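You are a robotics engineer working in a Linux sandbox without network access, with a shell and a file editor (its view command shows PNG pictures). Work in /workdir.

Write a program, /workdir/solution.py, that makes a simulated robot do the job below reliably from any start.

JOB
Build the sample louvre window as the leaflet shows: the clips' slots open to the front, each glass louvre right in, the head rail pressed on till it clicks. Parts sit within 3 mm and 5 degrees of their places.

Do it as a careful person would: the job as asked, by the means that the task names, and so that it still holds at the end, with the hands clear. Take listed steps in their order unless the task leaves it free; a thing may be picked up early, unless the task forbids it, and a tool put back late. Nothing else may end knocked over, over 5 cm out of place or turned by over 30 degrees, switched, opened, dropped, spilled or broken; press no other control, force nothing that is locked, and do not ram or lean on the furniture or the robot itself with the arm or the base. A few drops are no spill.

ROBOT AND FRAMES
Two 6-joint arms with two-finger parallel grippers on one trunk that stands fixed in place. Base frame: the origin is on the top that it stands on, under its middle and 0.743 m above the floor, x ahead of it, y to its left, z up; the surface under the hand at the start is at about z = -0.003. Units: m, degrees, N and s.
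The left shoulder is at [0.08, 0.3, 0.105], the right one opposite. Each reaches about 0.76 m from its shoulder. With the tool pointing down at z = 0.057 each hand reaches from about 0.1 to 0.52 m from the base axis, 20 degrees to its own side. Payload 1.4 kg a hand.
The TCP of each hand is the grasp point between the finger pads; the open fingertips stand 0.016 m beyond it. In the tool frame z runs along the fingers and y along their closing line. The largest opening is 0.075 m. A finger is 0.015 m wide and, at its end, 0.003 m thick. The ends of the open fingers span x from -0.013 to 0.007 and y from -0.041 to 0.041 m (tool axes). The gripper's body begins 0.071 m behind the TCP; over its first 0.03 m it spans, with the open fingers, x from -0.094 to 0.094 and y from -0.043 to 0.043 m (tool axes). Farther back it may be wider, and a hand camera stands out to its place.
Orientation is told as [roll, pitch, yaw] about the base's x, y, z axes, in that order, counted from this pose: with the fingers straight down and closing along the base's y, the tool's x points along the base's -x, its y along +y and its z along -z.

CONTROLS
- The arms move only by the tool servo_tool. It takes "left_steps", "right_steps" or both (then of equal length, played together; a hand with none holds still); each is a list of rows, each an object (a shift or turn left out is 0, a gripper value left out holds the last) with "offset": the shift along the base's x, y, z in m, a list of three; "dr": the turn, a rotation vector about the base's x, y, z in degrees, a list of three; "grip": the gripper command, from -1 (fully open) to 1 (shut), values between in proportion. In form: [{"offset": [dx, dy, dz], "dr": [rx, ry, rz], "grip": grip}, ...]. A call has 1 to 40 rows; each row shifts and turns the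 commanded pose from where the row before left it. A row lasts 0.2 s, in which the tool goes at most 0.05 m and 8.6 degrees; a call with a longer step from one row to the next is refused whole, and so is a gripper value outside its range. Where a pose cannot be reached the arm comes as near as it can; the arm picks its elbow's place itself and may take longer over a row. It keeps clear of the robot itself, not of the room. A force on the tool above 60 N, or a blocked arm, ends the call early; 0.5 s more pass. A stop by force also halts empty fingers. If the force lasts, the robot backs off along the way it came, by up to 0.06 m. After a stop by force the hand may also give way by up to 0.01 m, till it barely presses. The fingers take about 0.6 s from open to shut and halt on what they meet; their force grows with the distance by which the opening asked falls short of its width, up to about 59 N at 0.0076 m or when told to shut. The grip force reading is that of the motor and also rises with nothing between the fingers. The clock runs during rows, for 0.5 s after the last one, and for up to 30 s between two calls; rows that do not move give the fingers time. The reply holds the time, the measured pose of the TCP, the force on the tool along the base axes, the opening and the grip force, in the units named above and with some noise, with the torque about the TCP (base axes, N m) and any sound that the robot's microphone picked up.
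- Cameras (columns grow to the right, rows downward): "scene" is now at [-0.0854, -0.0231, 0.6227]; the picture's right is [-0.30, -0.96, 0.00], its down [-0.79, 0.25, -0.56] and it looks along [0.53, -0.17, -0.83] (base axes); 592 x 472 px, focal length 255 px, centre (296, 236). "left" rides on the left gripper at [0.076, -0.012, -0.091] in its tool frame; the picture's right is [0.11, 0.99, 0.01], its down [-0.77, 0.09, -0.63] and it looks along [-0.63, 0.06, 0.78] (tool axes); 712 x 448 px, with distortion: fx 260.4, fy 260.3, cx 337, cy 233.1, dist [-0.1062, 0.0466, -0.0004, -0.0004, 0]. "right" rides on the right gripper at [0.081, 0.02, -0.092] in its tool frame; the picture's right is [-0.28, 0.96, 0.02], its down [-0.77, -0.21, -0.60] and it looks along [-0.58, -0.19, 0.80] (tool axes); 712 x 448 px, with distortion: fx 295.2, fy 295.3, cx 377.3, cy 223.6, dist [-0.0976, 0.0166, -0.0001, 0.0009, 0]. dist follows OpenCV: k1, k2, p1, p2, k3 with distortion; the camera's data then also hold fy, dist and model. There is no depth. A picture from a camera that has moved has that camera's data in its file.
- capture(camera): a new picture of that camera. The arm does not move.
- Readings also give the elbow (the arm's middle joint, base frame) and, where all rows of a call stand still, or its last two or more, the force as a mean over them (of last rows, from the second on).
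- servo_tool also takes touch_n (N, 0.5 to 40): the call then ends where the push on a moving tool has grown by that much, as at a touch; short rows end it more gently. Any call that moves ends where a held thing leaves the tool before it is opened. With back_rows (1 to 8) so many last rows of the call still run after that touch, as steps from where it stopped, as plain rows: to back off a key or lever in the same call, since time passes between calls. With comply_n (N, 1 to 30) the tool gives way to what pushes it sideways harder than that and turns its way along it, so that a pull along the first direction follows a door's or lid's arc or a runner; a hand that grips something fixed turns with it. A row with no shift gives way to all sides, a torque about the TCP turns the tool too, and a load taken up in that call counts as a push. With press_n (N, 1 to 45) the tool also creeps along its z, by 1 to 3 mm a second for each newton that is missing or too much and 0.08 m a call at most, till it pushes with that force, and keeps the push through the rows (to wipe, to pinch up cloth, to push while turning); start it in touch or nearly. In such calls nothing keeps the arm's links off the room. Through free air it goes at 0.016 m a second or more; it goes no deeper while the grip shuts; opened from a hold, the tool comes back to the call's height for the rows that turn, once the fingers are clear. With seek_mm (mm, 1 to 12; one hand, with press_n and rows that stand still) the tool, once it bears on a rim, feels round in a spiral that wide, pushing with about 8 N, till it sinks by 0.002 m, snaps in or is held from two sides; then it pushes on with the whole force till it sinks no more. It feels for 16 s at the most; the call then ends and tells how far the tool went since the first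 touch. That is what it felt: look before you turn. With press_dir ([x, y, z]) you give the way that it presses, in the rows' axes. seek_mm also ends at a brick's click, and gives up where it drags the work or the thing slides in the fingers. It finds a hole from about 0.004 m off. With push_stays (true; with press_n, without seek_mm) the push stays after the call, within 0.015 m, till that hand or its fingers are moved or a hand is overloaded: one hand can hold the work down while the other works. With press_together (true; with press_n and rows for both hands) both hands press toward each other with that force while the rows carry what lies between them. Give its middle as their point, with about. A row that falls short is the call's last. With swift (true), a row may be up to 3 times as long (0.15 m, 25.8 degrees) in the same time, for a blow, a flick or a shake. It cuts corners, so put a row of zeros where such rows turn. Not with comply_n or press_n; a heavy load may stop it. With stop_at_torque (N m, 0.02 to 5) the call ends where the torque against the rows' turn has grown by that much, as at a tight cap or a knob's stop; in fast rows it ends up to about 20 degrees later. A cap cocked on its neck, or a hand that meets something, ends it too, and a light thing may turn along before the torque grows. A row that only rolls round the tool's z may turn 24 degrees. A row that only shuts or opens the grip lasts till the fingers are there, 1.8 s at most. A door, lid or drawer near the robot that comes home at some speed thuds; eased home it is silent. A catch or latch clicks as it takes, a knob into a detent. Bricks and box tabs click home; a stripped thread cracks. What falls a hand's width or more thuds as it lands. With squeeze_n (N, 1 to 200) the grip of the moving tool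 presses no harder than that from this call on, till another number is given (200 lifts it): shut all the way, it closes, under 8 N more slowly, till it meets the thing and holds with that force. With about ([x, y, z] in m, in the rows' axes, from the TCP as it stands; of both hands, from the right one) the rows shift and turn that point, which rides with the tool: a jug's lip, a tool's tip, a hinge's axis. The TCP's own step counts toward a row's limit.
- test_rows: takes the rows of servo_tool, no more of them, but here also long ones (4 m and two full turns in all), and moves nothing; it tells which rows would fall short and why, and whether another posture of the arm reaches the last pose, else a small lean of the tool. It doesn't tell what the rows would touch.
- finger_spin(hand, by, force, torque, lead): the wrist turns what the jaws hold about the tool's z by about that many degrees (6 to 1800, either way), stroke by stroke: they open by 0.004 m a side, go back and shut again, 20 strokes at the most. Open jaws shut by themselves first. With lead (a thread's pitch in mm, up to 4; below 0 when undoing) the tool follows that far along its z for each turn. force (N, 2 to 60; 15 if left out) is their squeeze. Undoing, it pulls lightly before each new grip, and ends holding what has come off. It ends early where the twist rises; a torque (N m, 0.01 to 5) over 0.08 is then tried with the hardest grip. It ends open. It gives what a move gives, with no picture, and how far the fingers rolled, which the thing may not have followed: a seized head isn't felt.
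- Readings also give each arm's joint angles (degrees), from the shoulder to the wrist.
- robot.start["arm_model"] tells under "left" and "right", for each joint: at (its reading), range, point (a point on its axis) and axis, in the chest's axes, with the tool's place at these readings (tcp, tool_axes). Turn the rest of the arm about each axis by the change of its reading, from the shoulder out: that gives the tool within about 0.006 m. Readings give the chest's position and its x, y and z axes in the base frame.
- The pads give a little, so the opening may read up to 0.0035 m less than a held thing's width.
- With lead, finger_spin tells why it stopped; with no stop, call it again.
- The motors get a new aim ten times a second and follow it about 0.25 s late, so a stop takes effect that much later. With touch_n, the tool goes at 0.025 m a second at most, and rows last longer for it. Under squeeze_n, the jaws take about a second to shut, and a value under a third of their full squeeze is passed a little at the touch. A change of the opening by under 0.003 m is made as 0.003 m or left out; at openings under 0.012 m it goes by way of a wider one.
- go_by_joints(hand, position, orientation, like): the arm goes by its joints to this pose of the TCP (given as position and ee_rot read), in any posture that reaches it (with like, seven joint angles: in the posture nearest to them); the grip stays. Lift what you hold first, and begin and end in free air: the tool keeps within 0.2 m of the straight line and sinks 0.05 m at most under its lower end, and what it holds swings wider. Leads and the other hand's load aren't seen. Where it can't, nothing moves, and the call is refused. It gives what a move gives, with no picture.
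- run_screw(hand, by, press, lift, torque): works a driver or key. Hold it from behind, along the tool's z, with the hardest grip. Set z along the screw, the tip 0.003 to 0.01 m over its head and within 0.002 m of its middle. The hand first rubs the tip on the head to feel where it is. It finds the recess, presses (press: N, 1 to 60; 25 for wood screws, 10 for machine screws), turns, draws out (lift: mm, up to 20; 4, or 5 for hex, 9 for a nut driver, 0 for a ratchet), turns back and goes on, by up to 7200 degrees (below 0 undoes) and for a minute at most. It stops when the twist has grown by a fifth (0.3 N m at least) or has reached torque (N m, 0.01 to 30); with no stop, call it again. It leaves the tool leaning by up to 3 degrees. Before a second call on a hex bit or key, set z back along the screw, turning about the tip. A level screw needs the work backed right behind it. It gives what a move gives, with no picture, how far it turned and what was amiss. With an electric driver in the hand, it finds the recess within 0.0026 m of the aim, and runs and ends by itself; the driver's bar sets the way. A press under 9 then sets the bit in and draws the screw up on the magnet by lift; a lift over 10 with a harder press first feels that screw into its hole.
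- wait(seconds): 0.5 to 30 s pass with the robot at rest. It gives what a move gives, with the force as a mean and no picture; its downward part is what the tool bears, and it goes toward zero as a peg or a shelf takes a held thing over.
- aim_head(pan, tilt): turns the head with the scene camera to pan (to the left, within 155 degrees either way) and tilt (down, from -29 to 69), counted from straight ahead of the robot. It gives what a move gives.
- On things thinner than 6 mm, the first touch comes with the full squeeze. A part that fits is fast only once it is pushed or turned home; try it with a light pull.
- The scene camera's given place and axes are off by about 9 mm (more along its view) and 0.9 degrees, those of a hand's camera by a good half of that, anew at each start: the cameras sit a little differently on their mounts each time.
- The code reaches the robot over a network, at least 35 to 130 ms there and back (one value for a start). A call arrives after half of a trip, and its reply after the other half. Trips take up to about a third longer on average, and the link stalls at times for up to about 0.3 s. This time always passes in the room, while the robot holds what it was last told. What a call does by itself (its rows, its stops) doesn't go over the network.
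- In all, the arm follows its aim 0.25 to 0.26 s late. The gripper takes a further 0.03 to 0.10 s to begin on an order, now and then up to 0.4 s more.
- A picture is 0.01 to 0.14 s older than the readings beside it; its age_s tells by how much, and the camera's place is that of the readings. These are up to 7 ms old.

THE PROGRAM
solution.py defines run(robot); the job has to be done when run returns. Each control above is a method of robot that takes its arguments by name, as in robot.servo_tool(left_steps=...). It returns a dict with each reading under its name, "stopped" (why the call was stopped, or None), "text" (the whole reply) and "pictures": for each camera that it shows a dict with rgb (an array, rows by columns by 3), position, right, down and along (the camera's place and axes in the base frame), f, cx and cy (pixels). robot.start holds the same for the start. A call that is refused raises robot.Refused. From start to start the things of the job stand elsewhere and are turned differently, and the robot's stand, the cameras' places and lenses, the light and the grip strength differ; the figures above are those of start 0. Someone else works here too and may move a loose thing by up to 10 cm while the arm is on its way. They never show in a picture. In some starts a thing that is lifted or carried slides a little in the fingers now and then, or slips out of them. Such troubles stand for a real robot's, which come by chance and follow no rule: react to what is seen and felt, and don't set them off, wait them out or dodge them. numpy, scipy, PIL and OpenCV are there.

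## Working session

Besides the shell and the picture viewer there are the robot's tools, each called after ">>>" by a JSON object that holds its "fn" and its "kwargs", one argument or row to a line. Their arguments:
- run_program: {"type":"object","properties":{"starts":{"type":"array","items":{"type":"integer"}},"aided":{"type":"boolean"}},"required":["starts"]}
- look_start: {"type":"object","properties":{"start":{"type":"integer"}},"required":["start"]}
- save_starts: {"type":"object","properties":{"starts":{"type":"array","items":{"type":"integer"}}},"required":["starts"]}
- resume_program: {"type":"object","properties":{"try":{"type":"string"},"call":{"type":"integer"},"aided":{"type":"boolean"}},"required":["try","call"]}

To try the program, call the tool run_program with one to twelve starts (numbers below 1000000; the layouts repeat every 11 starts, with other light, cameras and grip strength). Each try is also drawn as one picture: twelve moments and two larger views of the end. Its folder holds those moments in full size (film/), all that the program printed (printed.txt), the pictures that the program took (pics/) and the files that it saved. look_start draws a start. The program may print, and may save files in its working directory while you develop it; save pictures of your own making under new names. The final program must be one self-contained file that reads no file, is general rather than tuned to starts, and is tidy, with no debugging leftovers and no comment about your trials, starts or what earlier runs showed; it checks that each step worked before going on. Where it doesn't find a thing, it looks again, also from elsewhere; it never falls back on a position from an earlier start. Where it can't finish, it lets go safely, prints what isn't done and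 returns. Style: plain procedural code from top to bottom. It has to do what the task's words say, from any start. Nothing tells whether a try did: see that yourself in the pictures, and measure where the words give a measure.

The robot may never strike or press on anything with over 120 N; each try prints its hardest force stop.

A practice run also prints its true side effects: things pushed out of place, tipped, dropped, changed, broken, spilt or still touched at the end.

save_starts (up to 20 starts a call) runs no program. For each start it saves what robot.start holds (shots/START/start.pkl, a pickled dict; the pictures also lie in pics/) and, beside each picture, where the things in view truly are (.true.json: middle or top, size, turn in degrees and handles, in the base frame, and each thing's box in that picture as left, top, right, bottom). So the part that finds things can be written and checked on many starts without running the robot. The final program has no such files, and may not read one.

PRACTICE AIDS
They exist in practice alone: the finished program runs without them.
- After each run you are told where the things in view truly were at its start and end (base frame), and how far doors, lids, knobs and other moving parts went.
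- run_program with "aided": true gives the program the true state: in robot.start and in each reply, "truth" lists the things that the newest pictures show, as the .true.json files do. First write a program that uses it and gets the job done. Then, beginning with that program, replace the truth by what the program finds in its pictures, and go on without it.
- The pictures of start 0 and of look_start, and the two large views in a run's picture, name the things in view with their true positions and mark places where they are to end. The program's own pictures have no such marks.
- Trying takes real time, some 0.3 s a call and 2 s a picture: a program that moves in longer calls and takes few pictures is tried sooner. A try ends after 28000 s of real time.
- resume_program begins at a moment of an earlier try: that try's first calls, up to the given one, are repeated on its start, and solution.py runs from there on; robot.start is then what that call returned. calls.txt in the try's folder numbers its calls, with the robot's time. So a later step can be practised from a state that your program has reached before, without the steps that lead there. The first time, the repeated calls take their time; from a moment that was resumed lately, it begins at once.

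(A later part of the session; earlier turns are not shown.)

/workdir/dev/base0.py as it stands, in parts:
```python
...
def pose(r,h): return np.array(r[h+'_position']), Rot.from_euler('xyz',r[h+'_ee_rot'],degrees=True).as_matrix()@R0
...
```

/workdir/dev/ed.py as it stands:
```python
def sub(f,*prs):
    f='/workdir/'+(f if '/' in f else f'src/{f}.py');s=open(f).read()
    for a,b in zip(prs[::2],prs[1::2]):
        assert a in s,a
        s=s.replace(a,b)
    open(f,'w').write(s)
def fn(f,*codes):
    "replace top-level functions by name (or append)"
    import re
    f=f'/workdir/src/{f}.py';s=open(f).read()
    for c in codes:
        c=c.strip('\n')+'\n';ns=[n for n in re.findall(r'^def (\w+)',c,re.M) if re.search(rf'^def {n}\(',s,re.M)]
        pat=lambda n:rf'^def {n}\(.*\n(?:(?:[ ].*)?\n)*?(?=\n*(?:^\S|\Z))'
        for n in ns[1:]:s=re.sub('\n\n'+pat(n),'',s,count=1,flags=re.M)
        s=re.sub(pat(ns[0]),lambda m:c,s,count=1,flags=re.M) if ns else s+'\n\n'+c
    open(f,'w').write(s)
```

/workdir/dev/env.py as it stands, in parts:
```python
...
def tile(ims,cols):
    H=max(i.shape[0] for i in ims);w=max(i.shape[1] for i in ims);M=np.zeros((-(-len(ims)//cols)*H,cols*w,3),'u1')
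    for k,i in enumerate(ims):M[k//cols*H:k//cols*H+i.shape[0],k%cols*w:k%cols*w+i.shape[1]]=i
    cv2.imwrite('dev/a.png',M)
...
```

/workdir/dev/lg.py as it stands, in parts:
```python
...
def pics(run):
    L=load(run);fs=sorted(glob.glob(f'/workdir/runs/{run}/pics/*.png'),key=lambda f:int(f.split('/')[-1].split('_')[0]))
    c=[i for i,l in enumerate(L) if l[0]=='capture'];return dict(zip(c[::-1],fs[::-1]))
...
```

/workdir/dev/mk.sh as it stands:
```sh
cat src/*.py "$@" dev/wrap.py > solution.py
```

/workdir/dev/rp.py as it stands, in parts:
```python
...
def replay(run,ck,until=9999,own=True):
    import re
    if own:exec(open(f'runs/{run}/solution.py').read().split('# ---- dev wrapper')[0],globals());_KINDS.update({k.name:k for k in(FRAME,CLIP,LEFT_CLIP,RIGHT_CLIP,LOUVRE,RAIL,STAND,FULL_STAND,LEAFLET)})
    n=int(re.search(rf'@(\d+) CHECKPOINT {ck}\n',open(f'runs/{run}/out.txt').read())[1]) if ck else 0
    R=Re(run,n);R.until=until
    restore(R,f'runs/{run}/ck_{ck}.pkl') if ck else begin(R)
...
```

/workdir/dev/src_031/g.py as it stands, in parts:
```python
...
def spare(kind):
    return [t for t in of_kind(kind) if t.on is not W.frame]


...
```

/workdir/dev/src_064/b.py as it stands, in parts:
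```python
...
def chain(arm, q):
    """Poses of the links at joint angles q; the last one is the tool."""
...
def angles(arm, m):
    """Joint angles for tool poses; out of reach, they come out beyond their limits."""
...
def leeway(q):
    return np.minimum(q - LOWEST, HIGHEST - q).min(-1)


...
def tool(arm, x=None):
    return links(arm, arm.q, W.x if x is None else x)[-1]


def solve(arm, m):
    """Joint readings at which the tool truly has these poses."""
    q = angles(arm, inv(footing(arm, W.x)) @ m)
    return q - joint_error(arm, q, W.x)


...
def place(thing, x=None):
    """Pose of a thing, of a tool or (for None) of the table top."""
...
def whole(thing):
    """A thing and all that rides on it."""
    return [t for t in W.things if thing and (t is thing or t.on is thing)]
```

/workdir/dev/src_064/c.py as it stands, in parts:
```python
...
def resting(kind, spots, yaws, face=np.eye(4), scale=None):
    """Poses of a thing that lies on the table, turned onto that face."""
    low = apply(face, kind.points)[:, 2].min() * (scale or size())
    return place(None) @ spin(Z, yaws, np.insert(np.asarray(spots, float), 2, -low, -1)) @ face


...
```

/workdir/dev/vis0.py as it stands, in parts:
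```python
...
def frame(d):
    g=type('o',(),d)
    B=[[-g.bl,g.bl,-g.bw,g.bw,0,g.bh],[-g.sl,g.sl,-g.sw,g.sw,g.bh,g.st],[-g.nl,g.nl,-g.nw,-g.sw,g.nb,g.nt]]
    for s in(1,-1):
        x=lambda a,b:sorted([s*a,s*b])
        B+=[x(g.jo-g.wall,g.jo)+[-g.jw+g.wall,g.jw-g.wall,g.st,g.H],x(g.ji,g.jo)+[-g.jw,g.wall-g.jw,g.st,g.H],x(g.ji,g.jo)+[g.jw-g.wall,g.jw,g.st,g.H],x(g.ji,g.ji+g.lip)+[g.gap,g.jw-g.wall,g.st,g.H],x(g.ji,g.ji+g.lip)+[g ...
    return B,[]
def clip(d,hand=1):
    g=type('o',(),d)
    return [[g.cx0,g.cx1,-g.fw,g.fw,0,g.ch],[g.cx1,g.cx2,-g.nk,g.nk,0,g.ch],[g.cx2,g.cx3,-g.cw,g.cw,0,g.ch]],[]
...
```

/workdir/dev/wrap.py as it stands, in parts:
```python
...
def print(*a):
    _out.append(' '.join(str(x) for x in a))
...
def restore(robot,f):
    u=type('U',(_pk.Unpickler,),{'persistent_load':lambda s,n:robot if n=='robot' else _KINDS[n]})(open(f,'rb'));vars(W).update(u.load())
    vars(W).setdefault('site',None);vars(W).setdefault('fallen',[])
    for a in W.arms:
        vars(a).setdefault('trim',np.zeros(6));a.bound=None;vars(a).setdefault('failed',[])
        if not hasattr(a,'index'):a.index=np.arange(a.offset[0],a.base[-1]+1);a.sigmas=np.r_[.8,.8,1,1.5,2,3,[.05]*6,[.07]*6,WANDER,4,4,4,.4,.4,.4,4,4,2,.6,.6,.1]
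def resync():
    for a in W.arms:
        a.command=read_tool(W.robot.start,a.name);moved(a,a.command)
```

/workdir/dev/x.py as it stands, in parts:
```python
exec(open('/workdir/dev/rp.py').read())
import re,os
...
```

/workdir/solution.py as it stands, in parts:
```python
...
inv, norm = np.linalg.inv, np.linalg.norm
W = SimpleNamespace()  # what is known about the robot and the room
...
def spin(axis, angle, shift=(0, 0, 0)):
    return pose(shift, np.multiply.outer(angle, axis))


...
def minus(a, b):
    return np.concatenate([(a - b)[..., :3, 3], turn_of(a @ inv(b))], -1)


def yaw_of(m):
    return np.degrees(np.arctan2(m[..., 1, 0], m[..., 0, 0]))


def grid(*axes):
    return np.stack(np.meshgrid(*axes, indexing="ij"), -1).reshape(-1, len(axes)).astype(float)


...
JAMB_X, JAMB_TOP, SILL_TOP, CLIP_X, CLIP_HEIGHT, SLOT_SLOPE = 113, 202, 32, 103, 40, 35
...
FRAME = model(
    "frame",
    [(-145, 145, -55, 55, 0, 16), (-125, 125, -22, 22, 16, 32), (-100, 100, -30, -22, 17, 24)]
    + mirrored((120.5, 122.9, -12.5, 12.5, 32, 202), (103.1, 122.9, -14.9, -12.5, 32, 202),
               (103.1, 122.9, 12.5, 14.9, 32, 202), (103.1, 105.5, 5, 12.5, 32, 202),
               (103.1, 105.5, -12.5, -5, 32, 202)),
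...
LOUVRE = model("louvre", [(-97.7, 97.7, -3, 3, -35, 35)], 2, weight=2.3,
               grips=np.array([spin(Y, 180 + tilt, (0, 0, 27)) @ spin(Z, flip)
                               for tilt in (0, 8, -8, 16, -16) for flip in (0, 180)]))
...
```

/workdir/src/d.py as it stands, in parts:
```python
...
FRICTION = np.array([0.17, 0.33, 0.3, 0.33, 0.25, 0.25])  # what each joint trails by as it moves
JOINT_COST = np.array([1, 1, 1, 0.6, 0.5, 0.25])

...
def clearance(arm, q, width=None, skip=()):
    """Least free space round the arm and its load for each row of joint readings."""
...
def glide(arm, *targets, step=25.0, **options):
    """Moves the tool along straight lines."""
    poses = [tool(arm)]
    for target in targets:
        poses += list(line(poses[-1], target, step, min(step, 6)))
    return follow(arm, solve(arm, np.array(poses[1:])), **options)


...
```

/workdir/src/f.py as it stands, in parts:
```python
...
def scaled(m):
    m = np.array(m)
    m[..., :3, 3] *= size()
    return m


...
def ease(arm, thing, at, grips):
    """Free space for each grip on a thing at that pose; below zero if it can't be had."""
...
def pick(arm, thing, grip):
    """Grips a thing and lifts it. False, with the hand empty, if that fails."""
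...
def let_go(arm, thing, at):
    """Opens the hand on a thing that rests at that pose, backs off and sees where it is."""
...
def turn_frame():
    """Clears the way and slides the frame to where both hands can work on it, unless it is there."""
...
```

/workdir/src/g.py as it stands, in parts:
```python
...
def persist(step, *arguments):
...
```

View /workdir/runs/069_start95/film.png

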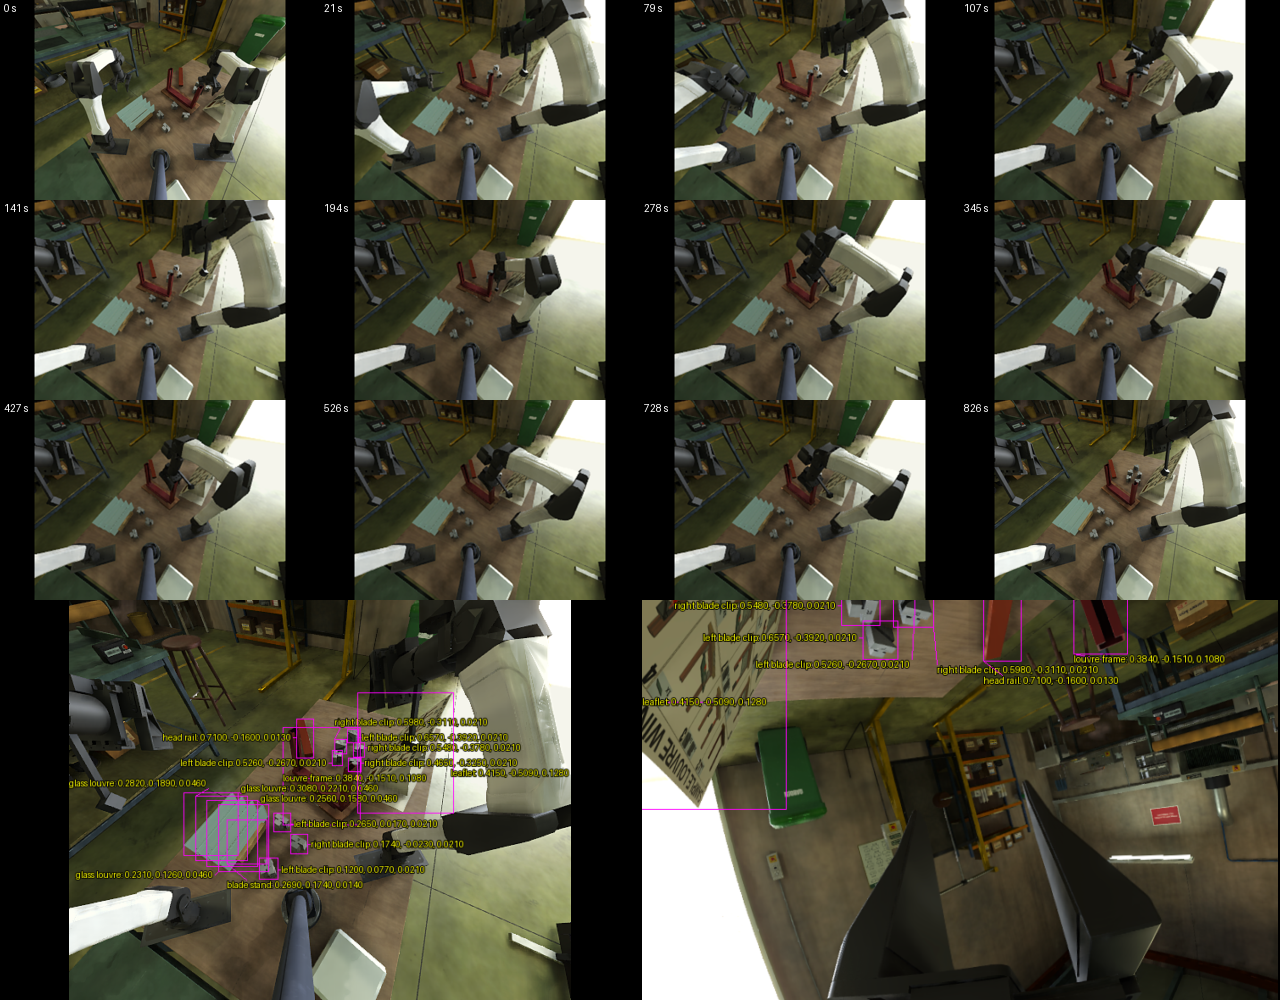

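```bash
cd /workdir && grep -n "weight\|^FRAME\|^JAMB\|^SILL\|^CLIP_" src/a.py | cut -c1-170; sed -n '/^FRAME = /,/^CLIP/p' src/a.py | head -12; cat > /tmp/a.py <<'E'
exec(open('/workdir/dev/rp.py').read())
for r,u in(('069_start95',97),('069_start94',87),('064_start84',79),('069_start80',139)):
    replay(r,'survey',u);print(r)
    def note(*a):pass
    _s=servo
    def servo(arm,rows,**o):
        x=_s(arm,rows,**o)
        if W.frame.on:print(len(W.robot.log)-1,len(rows),'grip',inv(W.frame.pose)[:3,3].round(),inv(W.frame.pose)[:3,2].round(1),'F',arm.force,'lag',minus(chain(arm,arm.q)[-1],arm.command).round(),(arm.q-angles(arm,arm.command)).round(1))
        return x
    try:persist(turn_frame)
    except End:pass
P=lg.pics('069_start95');tile([cv2.resize(cv2.imread(P[i])[::-1,::-1],None,fx=.7,fy=.7) for i in(90,92)],2)
E
python /tmp/a.py | sed 's/  */ /g'
```

```text
104:def model(name, boxes, step, lines=(), weight=0, **more):
122:    return SimpleNamespace(name=name, weight=weight, boxes=boxes, hull=hull, points=np.array(points),
147:JAMB_X, JAMB_TOP, SILL_TOP, CLIP_X, CLIP_HEIGHT, SLOT_SLOPE = 113, 202, 32, 103, 40, 35
150:FRAME = model(
164:LOUVRE = model("louvre", [(-97.7, 97.7, -3, 3, -35, 35)], 2, weight=2.3,
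168:             2, weight=1.4, colour="red", spacing=(5, 4, 180), hull=[(-125, 125, -18, 18, z, 15.5) for z in (-10, 0)],
FRAME = model(
    "frame",
    [(-145, 145, -55, 55, 0, 16), (-125, 125, -22, 22, 16, 32), (-100, 100, -30, -22, 17, 24)]
    + mirrored((120.5, 122.9, -12.5, 12.5, 32, 202), (103.1, 122.9, -14.9, -12.5, 32, 202),
               (103.1, 122.9, 12.5, 14.9, 32, 202), (103.1, 105.5, 5, 12.5, 32, 202),
               (103.1, 105.5, -12.5, -5, 32, 202)),
    3, hull=[(-145, 145, -55, 55, 0, 16), (-125, 125, -30, 22, 16, 32)]
    + mirrored((103, 123, -15, 15, 32, 202)), colour="red", spacing=(6, 4, 360), faces=spin(X, [0]),
    halo=grid((-150, 150), (-45, 45), (50, 120, 190)),
    core=np.r_[grid((-113, 113), 0, (130, 70, 100, 160, 190)), grid((0, -70, 70), (-19, 19), 28)])
CLIP = clip_model("clip", 0, None)
069_start95
79 25 grip [121. -0. 177.] [-0.2 0. -1. ] F [11.4 -1. -0.6] lag [ 54. 1. 8. -1. -13. -2.] [ -1.3 1.2 -0.9 -10. 7.9 -2.5]
81 3 grip [121. -0. 177.] [-0.2 0. -1. ] F [ 2.1 -1.2 1.2] lag [ 4. -1. 2. -0. -1. -0.] [-0.3 0.2 -0.3 -0.4 0.6 -0.2]
82 1 grip [121. -0. 177.] [-0.2 0. -1. ] F [ 3.5 -0.5 1.5] lag [ 5. -4. 2. -1. -1. -1.] [-0.4 0.2 -0.3 -0.2 1.4 -0.2]
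91 25 grip [121. -1. 178.] [-0.2 0. -1. ] F [12.7 0.5 -0.9] lag [ 54. 2. 9. -1. -12. -1.] [-1.1 1.5 -1.2 -9.9 7.8 -2.4]
93 3 grip [121. -1. 178.] [-0.2 0. -1. ] F [ 0.8 -3.5 1.3] lag [ 4. -2. 2. -0. -1. -0.] [-0.3 0.3 -0.5 -0.2 0.7 -0.4]
94 1 grip [121. -1. 178.] [-0.2 0. -1. ] F [ 1.4 -2.5 -0.5] lag [ 5. -3. 1. -1. -1. -1.] [-0.2 0.4 -0.4 -0.2 1.5 -0.1]
069_start94
62 25 grip [108. 0. 160.] [-0.2 -0. -1. ] F [-0.1 -4.1 1.5] lag [ 5. -15. 3. -3. -2. -7.] [-1.4 -0.7 -0. 0.5 4.5 4.6]
64 6 grip [108. 0. 160.] [-0.2 -0. -1. ] F [-0.2 -5.8 2.6] lag [ 8. -22. 4. -5. -3. -5.] [-1.3 -0.9 0.1 0.8 6.6 2.6]
66 2 grip [108. 0. 160.] [-0.2 -0. -1. ] F [-0.2 -0.6 1.4] lag [ 1. -3. 1. -0. -1. -2.] [-0.4 -0.3 0.1 -0. 0.8 1.7]
67 1 grip [108. 0. 160.] [-0.2 -0. -1. ] F [ 0. -1. -0.4] lag [ 2. -4. -0. -1. -1. -1.] [-0.4 -0. 0.1 -0. 1.1 0.5]
76 25 grip [109. 0. 158.] [ 0. -0. -1.] F [ 3.3 -2.7 4.3] lag [ 9. -10. 1. -2. -2. -1.] [-1.2 0. -0.4 -0.3 2.7 0.3]
78 5 grip [109. 0. 158.] [ 0. -0. -1.] F [ 4.5 -3.8 4.2] lag [ 16. -14. 3. -3. -4. -2.] [-1.5 -0.3 -0.6 -1.1 5.3 0.5]
80 6 grip [109. 0. 158.] [ 0. -0. -1.] F [ 4.9 -5.3 5.5] lag [ 20. -20. 6. -5. -7. -2.] [-1.3 -1. -0.6 -0.9 7.8 0.8]
82 7 grip [109. 0. 158.] [ 0. -0. -1.] F [ 6.4 -4.2 7.2] lag [ 26. -26. 7. -6. -8. -2.] [-2. -0.8 -0.9 -0.6 9.5 0. ]
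83 3 grip [109. 0. 158.] [ 0. -0. -1.] F [ 0.4 -1. -0.8] lag [ 2. -2. -1. -0. -0. -0.] [-0.3 -0.1 0.3 -0.3 0.6 0.1]
84 1 grip [109. 0. 158.] [ 0. -0. -1.] F [ 1.5 -1.9 0.2] lag [ 2. -3. -0. -1. -1. -0.] [-0.2 -0.2 0.4 -0.3 1.1 0.1]
064_start84
74 25 grip [121. 0. 178.] [-0.2 -0. -1. ] F [ 2.5 -0.8 0.1] lag [ 6. 2. -1. 0. -0. -0.] [-0.6 0.6 -0.1 -1.1 -0.1 -0.1]
76 2 grip [121. 0. 178.] [-0.2 -0. -1. ] F [-0.3 -1.1 1. ] lag [ 0. -0. -1. 0. -0. -0.] [-0.3 -0.3 0.5 -0.5 -0.1 -0.1]
77 1 grip [121. 0. 178.] [-0.2 -0. -1. ] F [-0.4 0.2 -1.2] lag [ 0. -1. -1. 0. -0. -0.] [-0.3 -0.3 0.5 -0.5 -0.1 -0. ]
069_start80
106 37 grip [-122. 0. 179.] [ 0. -0.8 -0.6] F [ 4.8 -0.1 1.8] lag [ 11. -10. -0. -1. -1. -3.] [-0.9 -0.6 1.3 -4. 1.3 3. ]
108 5 grip [-122. 0. 179.] [ 0. -0.8 -0.6] F [ 6.5 -0.8 2.1] lag [13. -9. -3. -0. -1. -3.] [-0.9 0.6 -0. -3.1 0.8 2. ]
110 2 grip [-122. 0. 179.] [ 0. -0.8 -0.6] F [-6.5 1.3 0.1] lag [-0. -2. 1. -0. -0. -0.] [-0.3 -0.2 0.1 0. -0. -0.2]
111 1 grip [-122. 0. 179.] [ 0. -0.8 -0.6] F [-1.9 0. -1.2] lag [ 0. -2. 0. -0. -0. -0.] [-0.2 -0.2 0.3 -0.1 0. -0. ]
120 25 grip [122. -1. 178.] [-0.2 0. -1. ] F [ 2.6 0.9 -1.3] lag [11. 5. -1. 1. -2. -4.] [-0.6 0.3 0.1 -2.6 1. 3.8]
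122 2 grip [122. -1. 178.] [-0.2 0. -1. ] F [-0.3 -1.8 -2.8] lag [ 0. -1. -1. 0. -0. -0.] [-0.2 -0.3 0.4 -0.3 0.1 0.1]
123 1 grip [122. -1. 178.] [-0.2 0. -1. ] F [ 0. -1.2 -1.4] lag [ 0. -1. -1. 0. -0. -0.] [-0.2 -0.3 0.4 -0.3 0.1 0.2]
132 25 grip [122. -0. 180.] [-0.2 0. -1. ] F [1.7 1.7 0.4] lag [ 7. 4. 0. 1. -1. -3.] [-0.2 0.2 -0.2 -1.5 0.6 2.9]
134 3 grip [122. -0. 180.] [-0.2 0. -1. ] F [3.8 1.6 0.4] lag [ 9. 3. -0. 1. -2. -4.] [-0.8 0.3 -0.1 -2. 0.8 3.5]
136 2 grip [122. -0. 180.] [-0.2 0. -1. ] F [ 1.4 -1.5 2.3] lag [-0. -1. -0. 0. -0. -0.] [-0.2 -0.3 0.3 -0.3 0. 0.2]
137 1 grip [122. -0. 180.] [-0.2 0. -1. ] F [1.4 0. 0.2] lag [ 0. -1. 0. 0. -0. -0.] [-0.1 -0.3 0.2 -0.2 0.1 0.1]
```

View /workdir/dev/a.png

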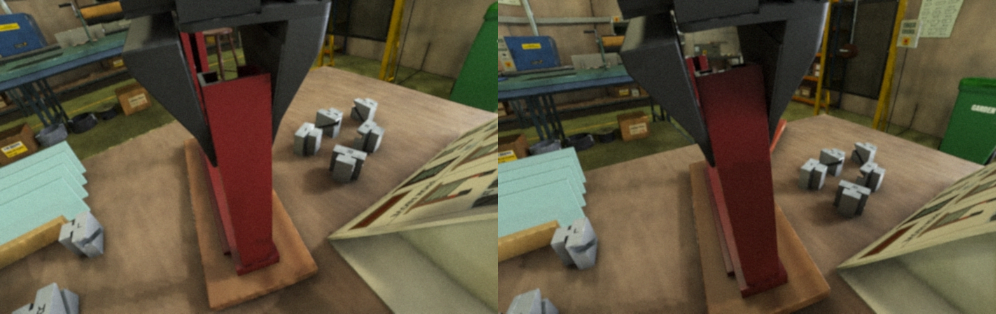

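```bash
cd /workdir && cat > /tmp/e.py <<'E'
exec(open('/workdir/dev/ed.py').read())
fn('f','''
def haul(arm, poses):
    """Takes the tool through poses against friction, adding to the commands what the soft joints fall short by."""
    trim = arm.trim
    for i, steps in enumerate(np.array_split(poses, min(len(poses), 4)) + [poses[-1:]] * 6):
        glide(arm, *steps, step=8, still=2)
        miss = minus(poses[-1], tool(arm))
        note("haul", minus(steps[-1], tool(arm)), arm.trim, arm.force, arm.width)  # dev
        if norm(miss[:2]) < 4 and norm(miss[3:]) < 1.5:
            break
        arm.trim = np.clip(arm.trim + 0.6 * (solve(arm, steps[-1]) - arm.q), -MOST_TRIM, MOST_TRIM)
    arm.trim = trim
    glide(arm, *[tool(arm)] * 2)


def drag(way):
    """Slides the frame, held by a jamb, as far through these poses as one grip allows."""
    arm, frame = W.right, W.frame
    x, z = (JAMB_X, JAMB_TOP - 36) if spare(LOUVRE) else (JAMB_X + 5, JAMB_TOP - 7)  # clear of the top louvre
    grips = scaled([spin(Z, yaw, (side * x, 0, z)) @ spin(Y, 180 + tilt) for tilt, side, yaw
                    in grid((0, -12, 12, -24, 24, -36, 36, -50), (-1, 1), (0, 180, 90, 270))])
    fine = [(gap > 0) & (leeway(q) > 4) & (clearance(arm, q, 30, whole(frame)) > 8)
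            for gap, q in zip(ease(arm, frame, place(frame), grips), (solve(arm, way @ grip) for grip in grips))]
    reached = np.cumprod(fine, 1).sum(1)
    best = np.argmax(1000 * reached + np.round(norm(((way[-1] - way[0]) @ grips)[:, :2, 3], axis=1)))
    note("drag", reached.max(), grips[best][:3, 3], grips[best][:3, 2])  # dev
    if reached[best] > 1 and pick(arm, frame, grips[best]):
        haul(arm, pose(3 * Z) @ way[1:reached[best]] @ inv(way[0]) @ tool(arm))  # eased up, it slides and doesn't tip
        let_go(arm, frame, resting(FRAME, place(frame)[:2, 3], yaw_of(place(frame))))
        note("dragged", minus(place(frame), way[reached[best] - 1]))  # dev
''')
sub('f','for i, steps in enumerate(np.array_split(poses, min(len(poses), 4)) + [poses[-1:]] * 6):','for steps in np.array_split(poses, min(len(poses), 4)) + [poses[-1:]] * 6:')
sub('d','JOINT_COST =','MOST_TRIM = np.array([5, 5, 5, 14, 14, 10])\nJOINT_COST =')
E
python /tmp/e.py; cat > dev/t5.py <<'E'


def run(robot):
    restore(robot,'/workdir/runs/069_start95/ck_survey.pkl')
    resync()
    turn_frame()
E
sh dev/mk.sh dev/t5.py
```

```text
(no output)
```

>>> {"fn": "resume_program", "kwargs": {
  "try": "069_start95",
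  "call": 44
}}

```text
start 95: the program ran to its end; ended at 226 s after 48 calls; force stops 0; side effects: the hand isn't clear of lv frame; picture: runs/070_start95/film.png
truly, at the start (base frame, m): louvre frame middle [0.442, -0.13, 0.108], turned -134.0 degrees; left blade clip middle [0.526, -0.267, 0.021], turned 68.0 degrees; right blade clip middle [0.267, -0.16, 0.021], turned 174.0 degrees; glass louvre middle [0.308, 0.221, 0.046], turned 141.0 degrees; left blade clip middle [0.657, -0.392, 0.021], turned 129.0 degrees; right blade clip middle [0.548, -0.378, 0.021], turned -124.0 degrees; glass louvre middle [0.282, 0.189, 0.046], turned 141.0 degrees; left blade clip middle [0.348, -0.082, 0.021], turned -56.0 degrees; right blade clip middle [0.598, -0.311, 0.021], turned -42.0 degrees; glass louvre middle [0.256, 0.158, 0.046], turned 141.0 degrees; left blade clip middle [0.265, 0.017, 0.021], turned -48.0 degrees; right blade clip middle [0.174, -0.023, 0.021], turned 135.0 degrees; glass louvre middle [0.231, 0.126, 0.046], turned 141.0 degrees; head rail middle [0.71, -0.16, 0.013], turned 177.0 degrees; blade stand middle [0.269, 0.174, 0.014], turned 141.0 degrees; leaflet middle [0.415, -0.509, 0.128], turned 133.0 degrees
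truly, at the end (base frame, m): louvre frame middle [0.33, -0.137, 0.108], turned -147.0 degrees; left blade clip middle [0.526, -0.267, 0.021], turned 68.0 degrees; right blade clip middle [0.465, -0.326, 0.021], turned 159.0 degrees; glass louvre middle [0.308, 0.221, 0.046], turned 141.0 degrees; left blade clip middle [0.657, -0.392, 0.021], turned 129.0 degrees; right blade clip middle [0.548, -0.378, 0.021], turned -124.0 degrees; glass louvre middle [0.282, 0.189, 0.046], turned 141.0 degrees; left blade clip middle [0.121, 0.076, 0.021], turned -80.0 degrees; right blade clip middle [0.598, -0.311, 0.021], turned -42.0 degrees; glass louvre middle [0.256, 0.158, 0.046], turned 141.0 degrees; left blade clip middle [0.265, 0.017, 0.021], turned -48.0 degrees; right blade clip middle [0.174, -0.023, 0.021], turned 135.0 degrees; glass louvre middle [0.231, 0.126, 0.046], turned 141.0 degrees; head rail middle [0.71, -0.16, 0.013], turned 177.0 degrees; blade stand middle [0.269, 0.174, 0.014], turned 141.0 degrees; leaflet middle [0.415, -0.509, 0.128], turned 133.0 degrees
```

```bash
cd /workdir && ls runs | tail -20 && grep "haul\|drag" runs/070_start95/out.txt | head -60; cat dev/mk.sh dev/final.sh dev/t5.py
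```

```text
064_start87
064_start88
064_start89
064_start90
066_start86
067_start89
068_start89
069_start100
069_start101
069_start80
069_start91
069_start92
069_start93
069_start94
069_start95
069_start96
069_start97
069_start98
069_start99
070_start95
  @28 drag 25 [121.2    0.   178.05] [-0.21  0.   -0.98]
  @35 haul [-21.83  -2.46   0.7    0.1    4.51  -3.3 ] [ 0.19  0.07  0.11 -0.01  0.33 -0.15] [6.1 0.1 1.9] 32.300000000000004
  @36 haul [-22.74  -8.07   2.63  -1.79   3.97   3.72] [ 0.21 -0.31  0.23  2.64 -0.17  2.03] [ 6.9  2.6 -5.1] 32.300000000000004
  @37 haul [-22.16  -3.03   0.76  -0.1    5.05   1.51] [ 0.48 -0.88  0.2   5.98 -0.62  0.11] [11.1  2.  -2.5] 32.300000000000004
  @38 haul [ 4.78  3.45  2.24  0.67 -1.44  2.74] [ 0.62 -1.05  0.02  9.04 -2.16 -0.29] [ 6.1  2.1 -7. ] 32.300000000000004
  @39 haul [ 8.29  4.78  2.23  1.05 -2.24  2.63] [ 0.87 -1.07 -0.27  8.4  -2.28 -1.69] [  3.9  -0.1 -10.5] 32.300000000000004
  @40 haul [ 8.26  4.7   2.1   1.29 -2.02  2.09] [ 1.04 -1.1  -0.55  7.25 -2.3  -3.11] [ 5.2  0.2 -7.2] 32.300000000000004
  @41 haul [ 7.38  5.57  1.81  1.39 -1.86  1.2 ] [ 1.02 -1.12 -0.83  6.1  -2.49 -4.37] [ 2.4 -0.9 -9.4] 32.300000000000004
  @42 haul [ 5.11  6.82  1.6   1.7  -1.33  0.18] [ 1.08 -1.14 -1.06  4.95 -2.67 -5.  ] [  1.8  -2.2 -11.6] 32.300000000000004
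  @43 haul [ 4.48  6.28  1.21  1.6  -1.18  0.21] [ 1.22 -1.17 -1.25  3.95 -3.04 -4.89] [  2.2  -2.  -10.6] 32.300000000000004
  @44 haul [ 3.9   6.34  0.78  1.87 -0.86  0.02] [ 1.34 -1.23 -1.37  3.   -3.42 -4.81] [ 3.1 -2.4 -9.7] 32.300000000000004
  @48 dragged [  0.47 -13.17   0.14   0.     0.01  -1.6 ]
cat src/*.py "$@" dev/wrap.py > solution.py
cat src/*.py | grep -v '  # dev$' > solution.py
python -m pyflakes solution.py 2>/dev/null; python -c "import ast;ast.parse(open('/workdir/solution.py').read())"
awk 'length>120{print FILENAME": "FNR" "length}' solution.py; grep -n "note(\|trace(\|checkpoint(" solution.py; wc -l solution.py


def run(robot):
    restore(robot,'/workdir/runs/069_start95/ck_survey.pkl')
    resync()
    turn_frame()
```

```bash
cd /workdir && grep -n "^def " src/*.py | awk -F: '{print $1":"$2": "$3}' | head -200; wc -l src/*.py
```

```text
src/a.py:33: def pose(shift=(0, 0, 0), turn=(0, 0, 0))
src/a.py:42: def spin(axis, angle, shift=(0, 0, 0))
src/a.py:46: def turn_of(m)
src/a.py:50: def apply(m, points)
src/a.py:56: def plus(m, step)
src/a.py:63: def minus(a, b)
src/a.py:67: def yaw_of(m)
src/a.py:71: def grid(*axes)
src/a.py:75: def box_distance(boxes, points)
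src/a.py:81: def behind_boxes(boxes, points, eye)
src/a.py:89: def behind_balls(centres, radii, points, eye)
src/a.py:100: def mirrored(*boxes)
src/a.py:104: def model(name, boxes, step, lines=(), weight=0, **more)
src/a.py:127: def grips_round(point, turn, backs)
src/a.py:133: def clip_model(name, side, letter)
src/a.py:182: def loaded_stand(slots)
src/b.py:24: def chain(arm, q)
src/b.py:35: def angles(arm, m)
src/b.py:50: def leeway(q)
src/b.py:54: def joint_error(arm, q, x)
src/b.py:64: def footing(arm, x)
src/b.py:68: def links(arm, q, x)
src/b.py:74: def tool(arm, x=None)
src/b.py:78: def solve(arm, m)
src/b.py:84: def balls(arm, q, width=None)
src/b.py:98: def unknowns(sigmas)
src/b.py:105: def read_tool(reply, name)
src/b.py:110: def read_camera(picture)
src/b.py:115: def new_arm(name, side)
src/b.py:129: def begin(robot)
src/b.py:137: def moved(arm, at)
src/b.py:149: def other_arm(arm)
src/b.py:153: def is_arm(holder)
src/b.py:157: def place(thing, x=None)
src/b.py:167: def size(thing=None)
src/b.py:171: def loose(shift, turn)
src/b.py:176: def doubt(thing, sigmas)
src/b.py:180: def put(thing, on, at, sigmas)
src/b.py:187: def new_thing(kind, on, at, sigmas)
src/b.py:195: def held(arm)
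src/b.py:199: def among(thing, things)
src/b.py:203: def whole(thing)
src/c.py:6: def take(arm)
src/c.py:47: def on_table(shot, step, height)
src/c.py:55: def bare_table(shot)
src/c.py:62: def camera(shot, x=None)
src/c.py:68: def relative(shot, thing, x)
src/c.py:75: def pixels(shot, points)
src/c.py:79: def outline(shot, m, kind, which)
src/c.py:86: def lookup(shot, image, at, *layer)
src/c.py:91: def in_picture(shot, at)
src/c.py:95: def nearness(shot, at, normals, reach)
src/c.py:102: def covered(points, eye, but=(), arms=None)
src/c.py:115: def in_view(shot, thing, m)
src/c.py:125: def edge_offsets(shot, at, normals, reach)
src/c.py:139: def rough_fit(shot, kind, m, cov, which)
src/c.py:157: def fit(shot, thing, expected, cov)
src/c.py:186: def linearised(shot, thing, x)
src/c.py:194: def expect(shot, thing)
src/c.py:200: def observe(shot, thing, sigmas=None)
src/c.py:233: def resting(kind, spots, yaws, face=np.eye(4), scale=None)
src/c.py:239: def tint(shot, kind, face, scale, tries)
src/c.py:248: def likeness(shot, kind, face, scale, tries, reach)
src/c.py:261: def find(shot, kind, face=np.eye(4), most=2, spot=0 * X, reach=np.inf)
src/d.py:13: def room(centres, radii, skip=(), most=55)
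src/d.py:26: def clearance(arm, q, width=None, skip=())
src/d.py:47: def apart(arm, q, other_q)
src/d.py:53: def start_afresh(arm)
src/d.py:59: def servo(arm, rows, **options)
src/d.py:77: def send(arm, commands, still=1, **options)
src/d.py:87: def set_opening(arm, width, **options)
src/d.py:93: def line(a, b, step=25.0, turn=6.0)
src/d.py:99: def give(arm, q, point)
src/d.py:105: def order(arm, q)
src/d.py:113: def follow(arm, way, **options)
src/d.py:122: def glide(arm, *targets, step=25.0, **options)
src/d.py:130: def settle(arm, target, tolerance=1.5, rounds=3)
src/d.py:139: def between(a, b, step)
src/d.py:143: def route(arm, goal, gap)
src/d.py:177: def travel(arm, goal)
src/d.py:193: def aloft(arm, bearing, reach, height, tilt)
src/d.py:198: def resting_joints(arm)
src/d.py:202: def rest(arm)
src/d.py:206: def hides(arm, q, thing)
src/d.py:214: def look(arm, target, distance, side=Z, cone=50, thing=None, whim=5, across=0 * X, askance=0)
src/e.py:6: def of_kind(*kinds)
src/e.py:10: def spare(*kinds)
src/e.py:14: def middle(thing)
src/e.py:18: def raise_arms()
src/e.py:26: def tones(shot, thing, points)
src/e.py:36: def letter_fits(shot, clip)
src/e.py:53: def read_letter(shot, clip)
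src/e.py:61: def nose_evidence(shot)
src/e.py:75: def adopt(shot, kind, at, sigmas)
src/e.py:85: def frame_likeness(shot, scale)
src/e.py:90: def find_big_things()
src/e.py:112: def climb(merit, tries, steps)
src/e.py:122: def find_leaflet(views)
src/e.py:145: def clips_missing()
src/e.py:149: def sight_frame(shot)
src/e.py:161: def study(shot)
src/e.py:184: def find_clips()
src/e.py:202: def survey()
src/e.py:230: def open_side(thing)
src/e.py:236: def views_round(thing)
src/e.py:250: def close_look(thing, distance, side=Z, cone=50)
src/e.py:257: def turn_letter_out(clip, shot)
src/e.py:275: def unsure(thing, at)
src/e.py:281: def make_out(shot, thing, last, reach)
src/e.py:303: def stray_glass(shot)
src/e.py:313: def search_louvre(louvre)
src/e.py:356: def search(thing)
src/f.py:6: def width_across(thing, grip)
src/f.py:12: def opening_for(thing, grip)
src/f.py:16: def scaled(m)
src/f.py:22: def before(arm, m, distance=45)
src/f.py:32: def untried(arm, poses)
src/f.py:37: def ease(arm, thing, at, grips)
src/f.py:53: def check(arm, *things, sigmas=None)
src/f.py:63: def holds(arm, thing)
src/f.py:67: def above(arm, m)
src/f.py:72: def approach(arm, thing, grip, opening)
src/f.py:91: def pick(arm, thing, grip)
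src/f.py:112: def carrying(arm, at)
src/f.py:117: def let_go(arm, thing, at)
src/f.py:126: def set_down(arm, at)
src/f.py:136: def free_spots(thing, avoid)
src/f.py:151: def plan_move(thing, avoid)
src/f.py:180: def shift(thing, avoid=())
src/f.py:193: def plan_rake(thing, pinch)
src/f.py:221: def rake(thing)
src/f.py:242: def fetch(things)
src/f.py:263: def way_in(arm, poses, opening)
src/f.py:277: def reach_in(arm, thing, grip, opening)
src/f.py:290: def by_middle(grips)
src/f.py:295: def plan_scoop(louvre)
src/f.py:315: def slanted(grips, slant)
src/f.py:319: def scoop(louvre)
src/f.py:351: def hand_over(thing, grips)
src/f.py:380: def take_louvre()
src/f.py:402: def rail_ends(rolls, back, sides=(-1, 1))
src/f.py:408: def take_rail()
src/f.py:429: def workable(poses, grips)
src/f.py:436: def clip_at(kind, height)
src/f.py:441: def leaning(kind, lean, gap, height)
src/f.py:448: def final_grips(kind)
src/f.py:458: def off_frame(thing, poses)
src/f.py:464: def frame_way()
src/f.py:484: def on_site(shift, turn)
src/f.py:489: def haul(arm, poses)
src/f.py:503: def drag(way)
src/f.py:520: def turn_frame()
src/g.py:9: def watch(arm, point, side, whim)
src/g.py:17: def edges_of(shot, thing)
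src/g.py:23: def measure(part)
src/g.py:33: def offset(part, at)
src/g.py:38: def proud(part, at)
src/g.py:45: def holding_at(part, at)
src/g.py:50: def ways_round(part)
src/g.py:55: def face_outward(part, seat)
src/g.py:61: def oversee(part, inside, view, whim)
src/g.py:71: def lead_in(part, ways, inside, *view)
src/g.py:95: def stands_out(shot, part)
src/g.py:105: def confirm(arm, part, side)
src/g.py:125: def lower(clip, height)
src/g.py:144: def fit_clip(kind, level)
src/g.py:166: def fit_louvre(level)
src/g.py:199: def clicked()
src/g.py:203: def press(arm, at, point, force)
src/g.py:214: def fit_rail()
src/g.py:238: def press_rail_home()
src/g.py:262: def put_away(arm)
src/g.py:275: def recover()
src/g.py:290: def persist(step, *arguments)
src/g.py:302: def clear_hands()
src/g.py:313: def run(robot)
  190 src/a.py
  205 src/b.py
  290 src/c.py
  229 src/d.py
  371 src/e.py
  536 src/f.py
  332 src/g.py
 2153 total
```

```bash
cd /workdir && sed -n 425,536p src/f.py; sed -n 50,140p src/d.py
```

```text
# ------------------------------------------------------------------ the frame


def workable(poses, grips):
    """Those of the grips with which the right hand can hold a part at all these poses in the frame."""
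    grips, site = scaled(grips), place(W.frame) if on_site(20, 10) else W.site
    slack = np.min([leeway(solve(W.right, site @ at @ grips)) for at in poses], 0)
    return grips[slack >= min(5, slack.max())]


def clip_at(kind, height):
    """Pose in the frame of a clip whose underside is at that nominal height."""
    return scaled(spin(Z, 0 if kind is LEFT_CLIP else 180, (kind.side * CLIP_X, 0, height + CLIP_HEIGHT / 2)))


def leaning(kind, lean, gap, height):
    """Pose in the frame of a clip that leans on a corner of its foot, so far off the channel's corner."""
    corner = np.array([-17, -12 * kind.side, -20]) * size()
    tilt = pose(corner + (gap, kind.side * gap, height), (8 * kind.side * lean, -11 * lean, 0))
    return clip_at(kind, JAMB_TOP) @ tilt @ pose(-corner)


def final_grips(kind):
    """Across the part's width, with the hand leaning toward the right shoulder once it is in the frame."""
    if kind is RAIL:
        grips = workable([spin(Z, 180, Z * (JAMB_TOP * size() + 35))], spin(Y, [156, 150, 144, 138], Z * 17))
        return np.r_[grips, spin(Z, 180) @ grips]
    turn, x = (180, 13) if kind is LEFT_CLIP else (0, 4)
    return workable([leaning(kind, lean, 2, 22) for lean in (0, 1)],
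                    spin(Z, turn, (x, 0, 12)) @ spin(Y, np.arange(154, 130, -4)))


def off_frame(thing, poses):
    """Least distance of a thing from the frame at these poses."""
    points = apply(inv(poses) @ place(thing), thing.kind.points[::10] * size())
    return box_distance(FRAME.hull * size(), points.reshape(-1, 3)).min()


def frame_way():
    """Poses through which to slide the frame: in line with the right arm, its front to the left one."""
    start, ways = place(W.frame), []
    rim = np.r_[grid(range(-145, 146, 29), (-55, 0, 55), 10), grid((-125, 125), 0, (100, 200))] * size()
    small = spare(LEFT_CLIP, RIGHT_CLIP, RAIL)
    share = np.linspace(0, 1, 25)[:, None]
    far = min(360, 730 - 380 * size())  # the hand has to reach over the farther jamb
    reaches = np.unique(np.maximum(far - np.array([0, 15, 30]), 305))
    for bearing, reach, dx, dy in grid(range(18, 39, 4), reaches, (0, -40, 40), (0, 40, 80)):
        goal = resting(FRAME, apply(spin(Z, bearing, W.right.shoulder), X * reach)[:2], bearing + 180)
        way = pose(np.sin(share * np.pi) * (dx, dy, 0)) @ plus(start, share * minus(goal, start))
        points = apply(way, rim).reshape(-1, 3)
        gap = np.minimum(room(points, 0, small + whole(W.frame)), box_distance(PLATES, points)).min()
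        front = room(apply(goal, rim), 0, small + whole(W.frame), 110).min()
        swept = [t for t in small if off_frame(t, way) < 4 or off_frame(t, goal) < 35]
        cost = 3 * max(0, 20 - gap) - front / 7 + 8 * len(swept) + (bearing - 31) ** 2 / 5 + (abs(dx) + dy) / 20
        ways.append((cost, way, swept))
    return min(ways, key=lambda w: w[0])[1:]


def on_site(shift, turn):
    miss = np.full(6, np.inf) if W.site is None else minus(place(W.frame), W.site)
    return norm(miss[:2]) < shift and abs(miss[5]) < turn


def haul(arm, poses):
    """Takes the tool through poses against friction, adding to the commands what the soft joints fall short by."""
    trim = arm.trim
    for steps in np.array_split(poses, min(len(poses), 4)) + [poses[-1:]] * 6:
        glide(arm, *steps, step=8, still=2)
        miss = minus(poses[-1], tool(arm))
        note("haul", minus(steps[-1], tool(arm)), arm.trim, arm.force, arm.width)  # dev
        if norm(miss[:2]) < 4 and norm(miss[3:]) < 1.5:
            break
        arm.trim = np.clip(arm.trim + 0.6 * (solve(arm, steps[-1]) - arm.q), -MOST_TRIM, MOST_TRIM)
    arm.trim = trim
    glide(arm, *[tool(arm)] * 2)


def drag(way):
    """Slides the frame, held by a jamb, as far through these poses as one grip allows."""
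    arm, frame = W.right, W.frame
    x, z = (JAMB_X, JAMB_TOP - 36) if spare(LOUVRE) else (JAMB_X + 5, JAMB_TOP - 7)  # clear of the top louvre
    grips = scaled([spin(Z, yaw, (side * x, 0, z)) @ spin(Y, 180 + tilt) for tilt, side, yaw
                    in grid((0, -12, 12, -24, 24, -36, 36, -50), (-1, 1), (0, 180, 90, 270))])
    fine = [(gap > 0) & (leeway(q) > 4) & (clearance(arm, q, 30, whole(frame)) > 8)
            for gap, q in zip(ease(arm, frame, place(frame), grips), (solve(arm, way @ grip) for grip in grips))]
    reached = np.cumprod(fine, 1).sum(1)
    best = np.argmax(1000 * reached + np.round(norm(((way[-1] - way[0]) @ grips)[:, :2, 3], axis=1)))
    note("drag", reached.max(), grips[best][:3, 3], grips[best][:3, 2])  # dev
    if reached[best] > 1 and pick(arm, frame, grips[best]):
        haul(arm, pose(3 * Z) @ way[1:reached[best]] @ inv(way[0]) @ tool(arm))  # eased up, it slides and doesn't tip
        let_go(arm, frame, resting(FRAME, place(frame)[:2, 3], yaw_of(place(frame))))
        note("dragged", minus(place(frame), way[reached[best] - 1]))  # dev


def turn_frame():
    """Clears the way and slides the frame to where both hands can work on it, unless it is there."""
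    if on_site(20, 10):
        return
    for _ in range(6):
        way, swept = frame_way()
        W.site = way[-1]
        note("way", way[-1][:2, 3], yaw_of(way[0]), yaw_of(way[-1]), len(swept))  # dev
        for thing in swept:
            if thing is not W.rail:
                shift(thing, way)
        drag(way)
        if on_site(15, 7):
            return
    if not on_site(50, 15):
        raise Trouble("the frame can't be turned toward the hands")
    W.site = place(W.frame)
    return (cdist(a, b) - a_radii[:, None] - b_radii).min()


def start_afresh(arm):
    """Counts the next rows from where the arm is, as it didn't get to where it was sent."""
    arm.trim = np.zeros(6)
    arm.command = order(arm, arm.q)


def servo(arm, rows, **options):
    """Runs rows of the servo tool and takes in the readings. False if it was stopped."""
    reply = W.robot.servo_tool(**{arm.name + "_steps": rows}, **options)
    W.heard += str(reply.get("heard") or "")
    for each in W.arms:
        each.width, each.force = reply[each.name + "_width"] * 1000, np.array(reply[each.name + "_force"])
        moved(each, read_tool(reply, each.name))
    short = reply["stopped"] or any("out of reach" in key for key in reply)
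    if short:
        start_afresh(arm)
    for thing in filter(None, map(held, W.arms)):
        if thing.on.width < 1:
            put(thing, None, resting(thing.kind, middle(thing)[:2], yaw_of(place(thing))), loose(4, 4))
            W.fallen.append(thing)
            raise Trouble("the " + thing.kind.name + " slipped out of the fingers")
    return not short


def send(arm, commands, still=1, **options):
    """Runs the tool through commanded poses and some rows of standing still."""
    poses = np.array([arm.command, *commands])
    steps = minus(poses[1:], poses[:-1]) if len(commands) else []
    rows = [{"offset": (s[:3] / 1000).tolist(), "dr": s[3:].tolist()} for s in steps]
    rows += [{"offset": [0, 0, 0]}] * still
    arm.command = poses[-1]
    return all(servo(arm, rows[i:i + 40], **options) for i in range(0, len(rows), 40))


def set_opening(arm, width, **options):
    for _ in range(3):
        if servo(arm, [{"grip": float(np.clip(1 - width / 37.5, -1, 1))}], **options):
            return


def line(a, b, step=25.0, turn=6.0):
    d = minus(b, a)
    count = int(max(norm(d[:3]) / step, norm(d[3:]) / turn)) + 1
    return plus(a, np.outer(np.arange(1, count + 1) / count, d))


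def give(arm, q, point):
    """How far each joint gives way to one newton that pushes this point of the tool upward."""
    heights = np.array([apply(chain(arm, q + d)[-1], point)[2] for d in np.eye(7, 6)])
    return (heights[:6] - heights[6]) / STIFFNESS


def order(arm, q):
    """The tool command for these joint readings, allowing for the sag under the hand's load."""
    load = held(arm)
    if load:
        q = q + load.kind.weight * size() ** 3 * give(arm, q, load.pose[:3, 3])
    return chain(arm, np.minimum(q + arm.trim, HIGHEST - 0.5))[-1]


def follow(arm, way, **options):
    """Takes the arm through these joint readings, leading each joint by what it trails by."""
    commands, lead = [arm.command], np.zeros(6)
    for q, change in zip(way, np.diff(np.r_[[arm.q], way], axis=0)):
        lead = np.clip(lead + change / 0.15, -1, 1)
        commands += list(line(commands[-1], order(arm, q + lead * FRICTION), 45, 8.3))
    return send(arm, commands[1:], **options)


def glide(arm, *targets, step=25.0, **options):
    """Moves the tool along straight lines."""
    poses = [tool(arm)]
    for target in targets:
        poses += list(line(poses[-1], target, step, min(step, 6)))
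    return follow(arm, solve(arm, np.array(poses[1:])), **options)


def settle(arm, target, tolerance=1.5, rounds=3):
    """After a move to a target in free air: adds to the commands what the soft joints fall short by."""
    for left in range(rounds, -1, -1):
        miss = minus(target, tool(arm))
        arm.trim = arm.trim + 0.4 * np.clip(solve(arm, target) - arm.q, -1.5, 1.5)
        if not left or max(norm(miss[:3]), 1.5 * norm(miss[3:])) < tolerance or not glide(arm, target, step=4):
            return


def between(a, b, step):
    return np.linspace(a, b, int(norm((b - a) * JOINT_COST) / step) + 2)
```

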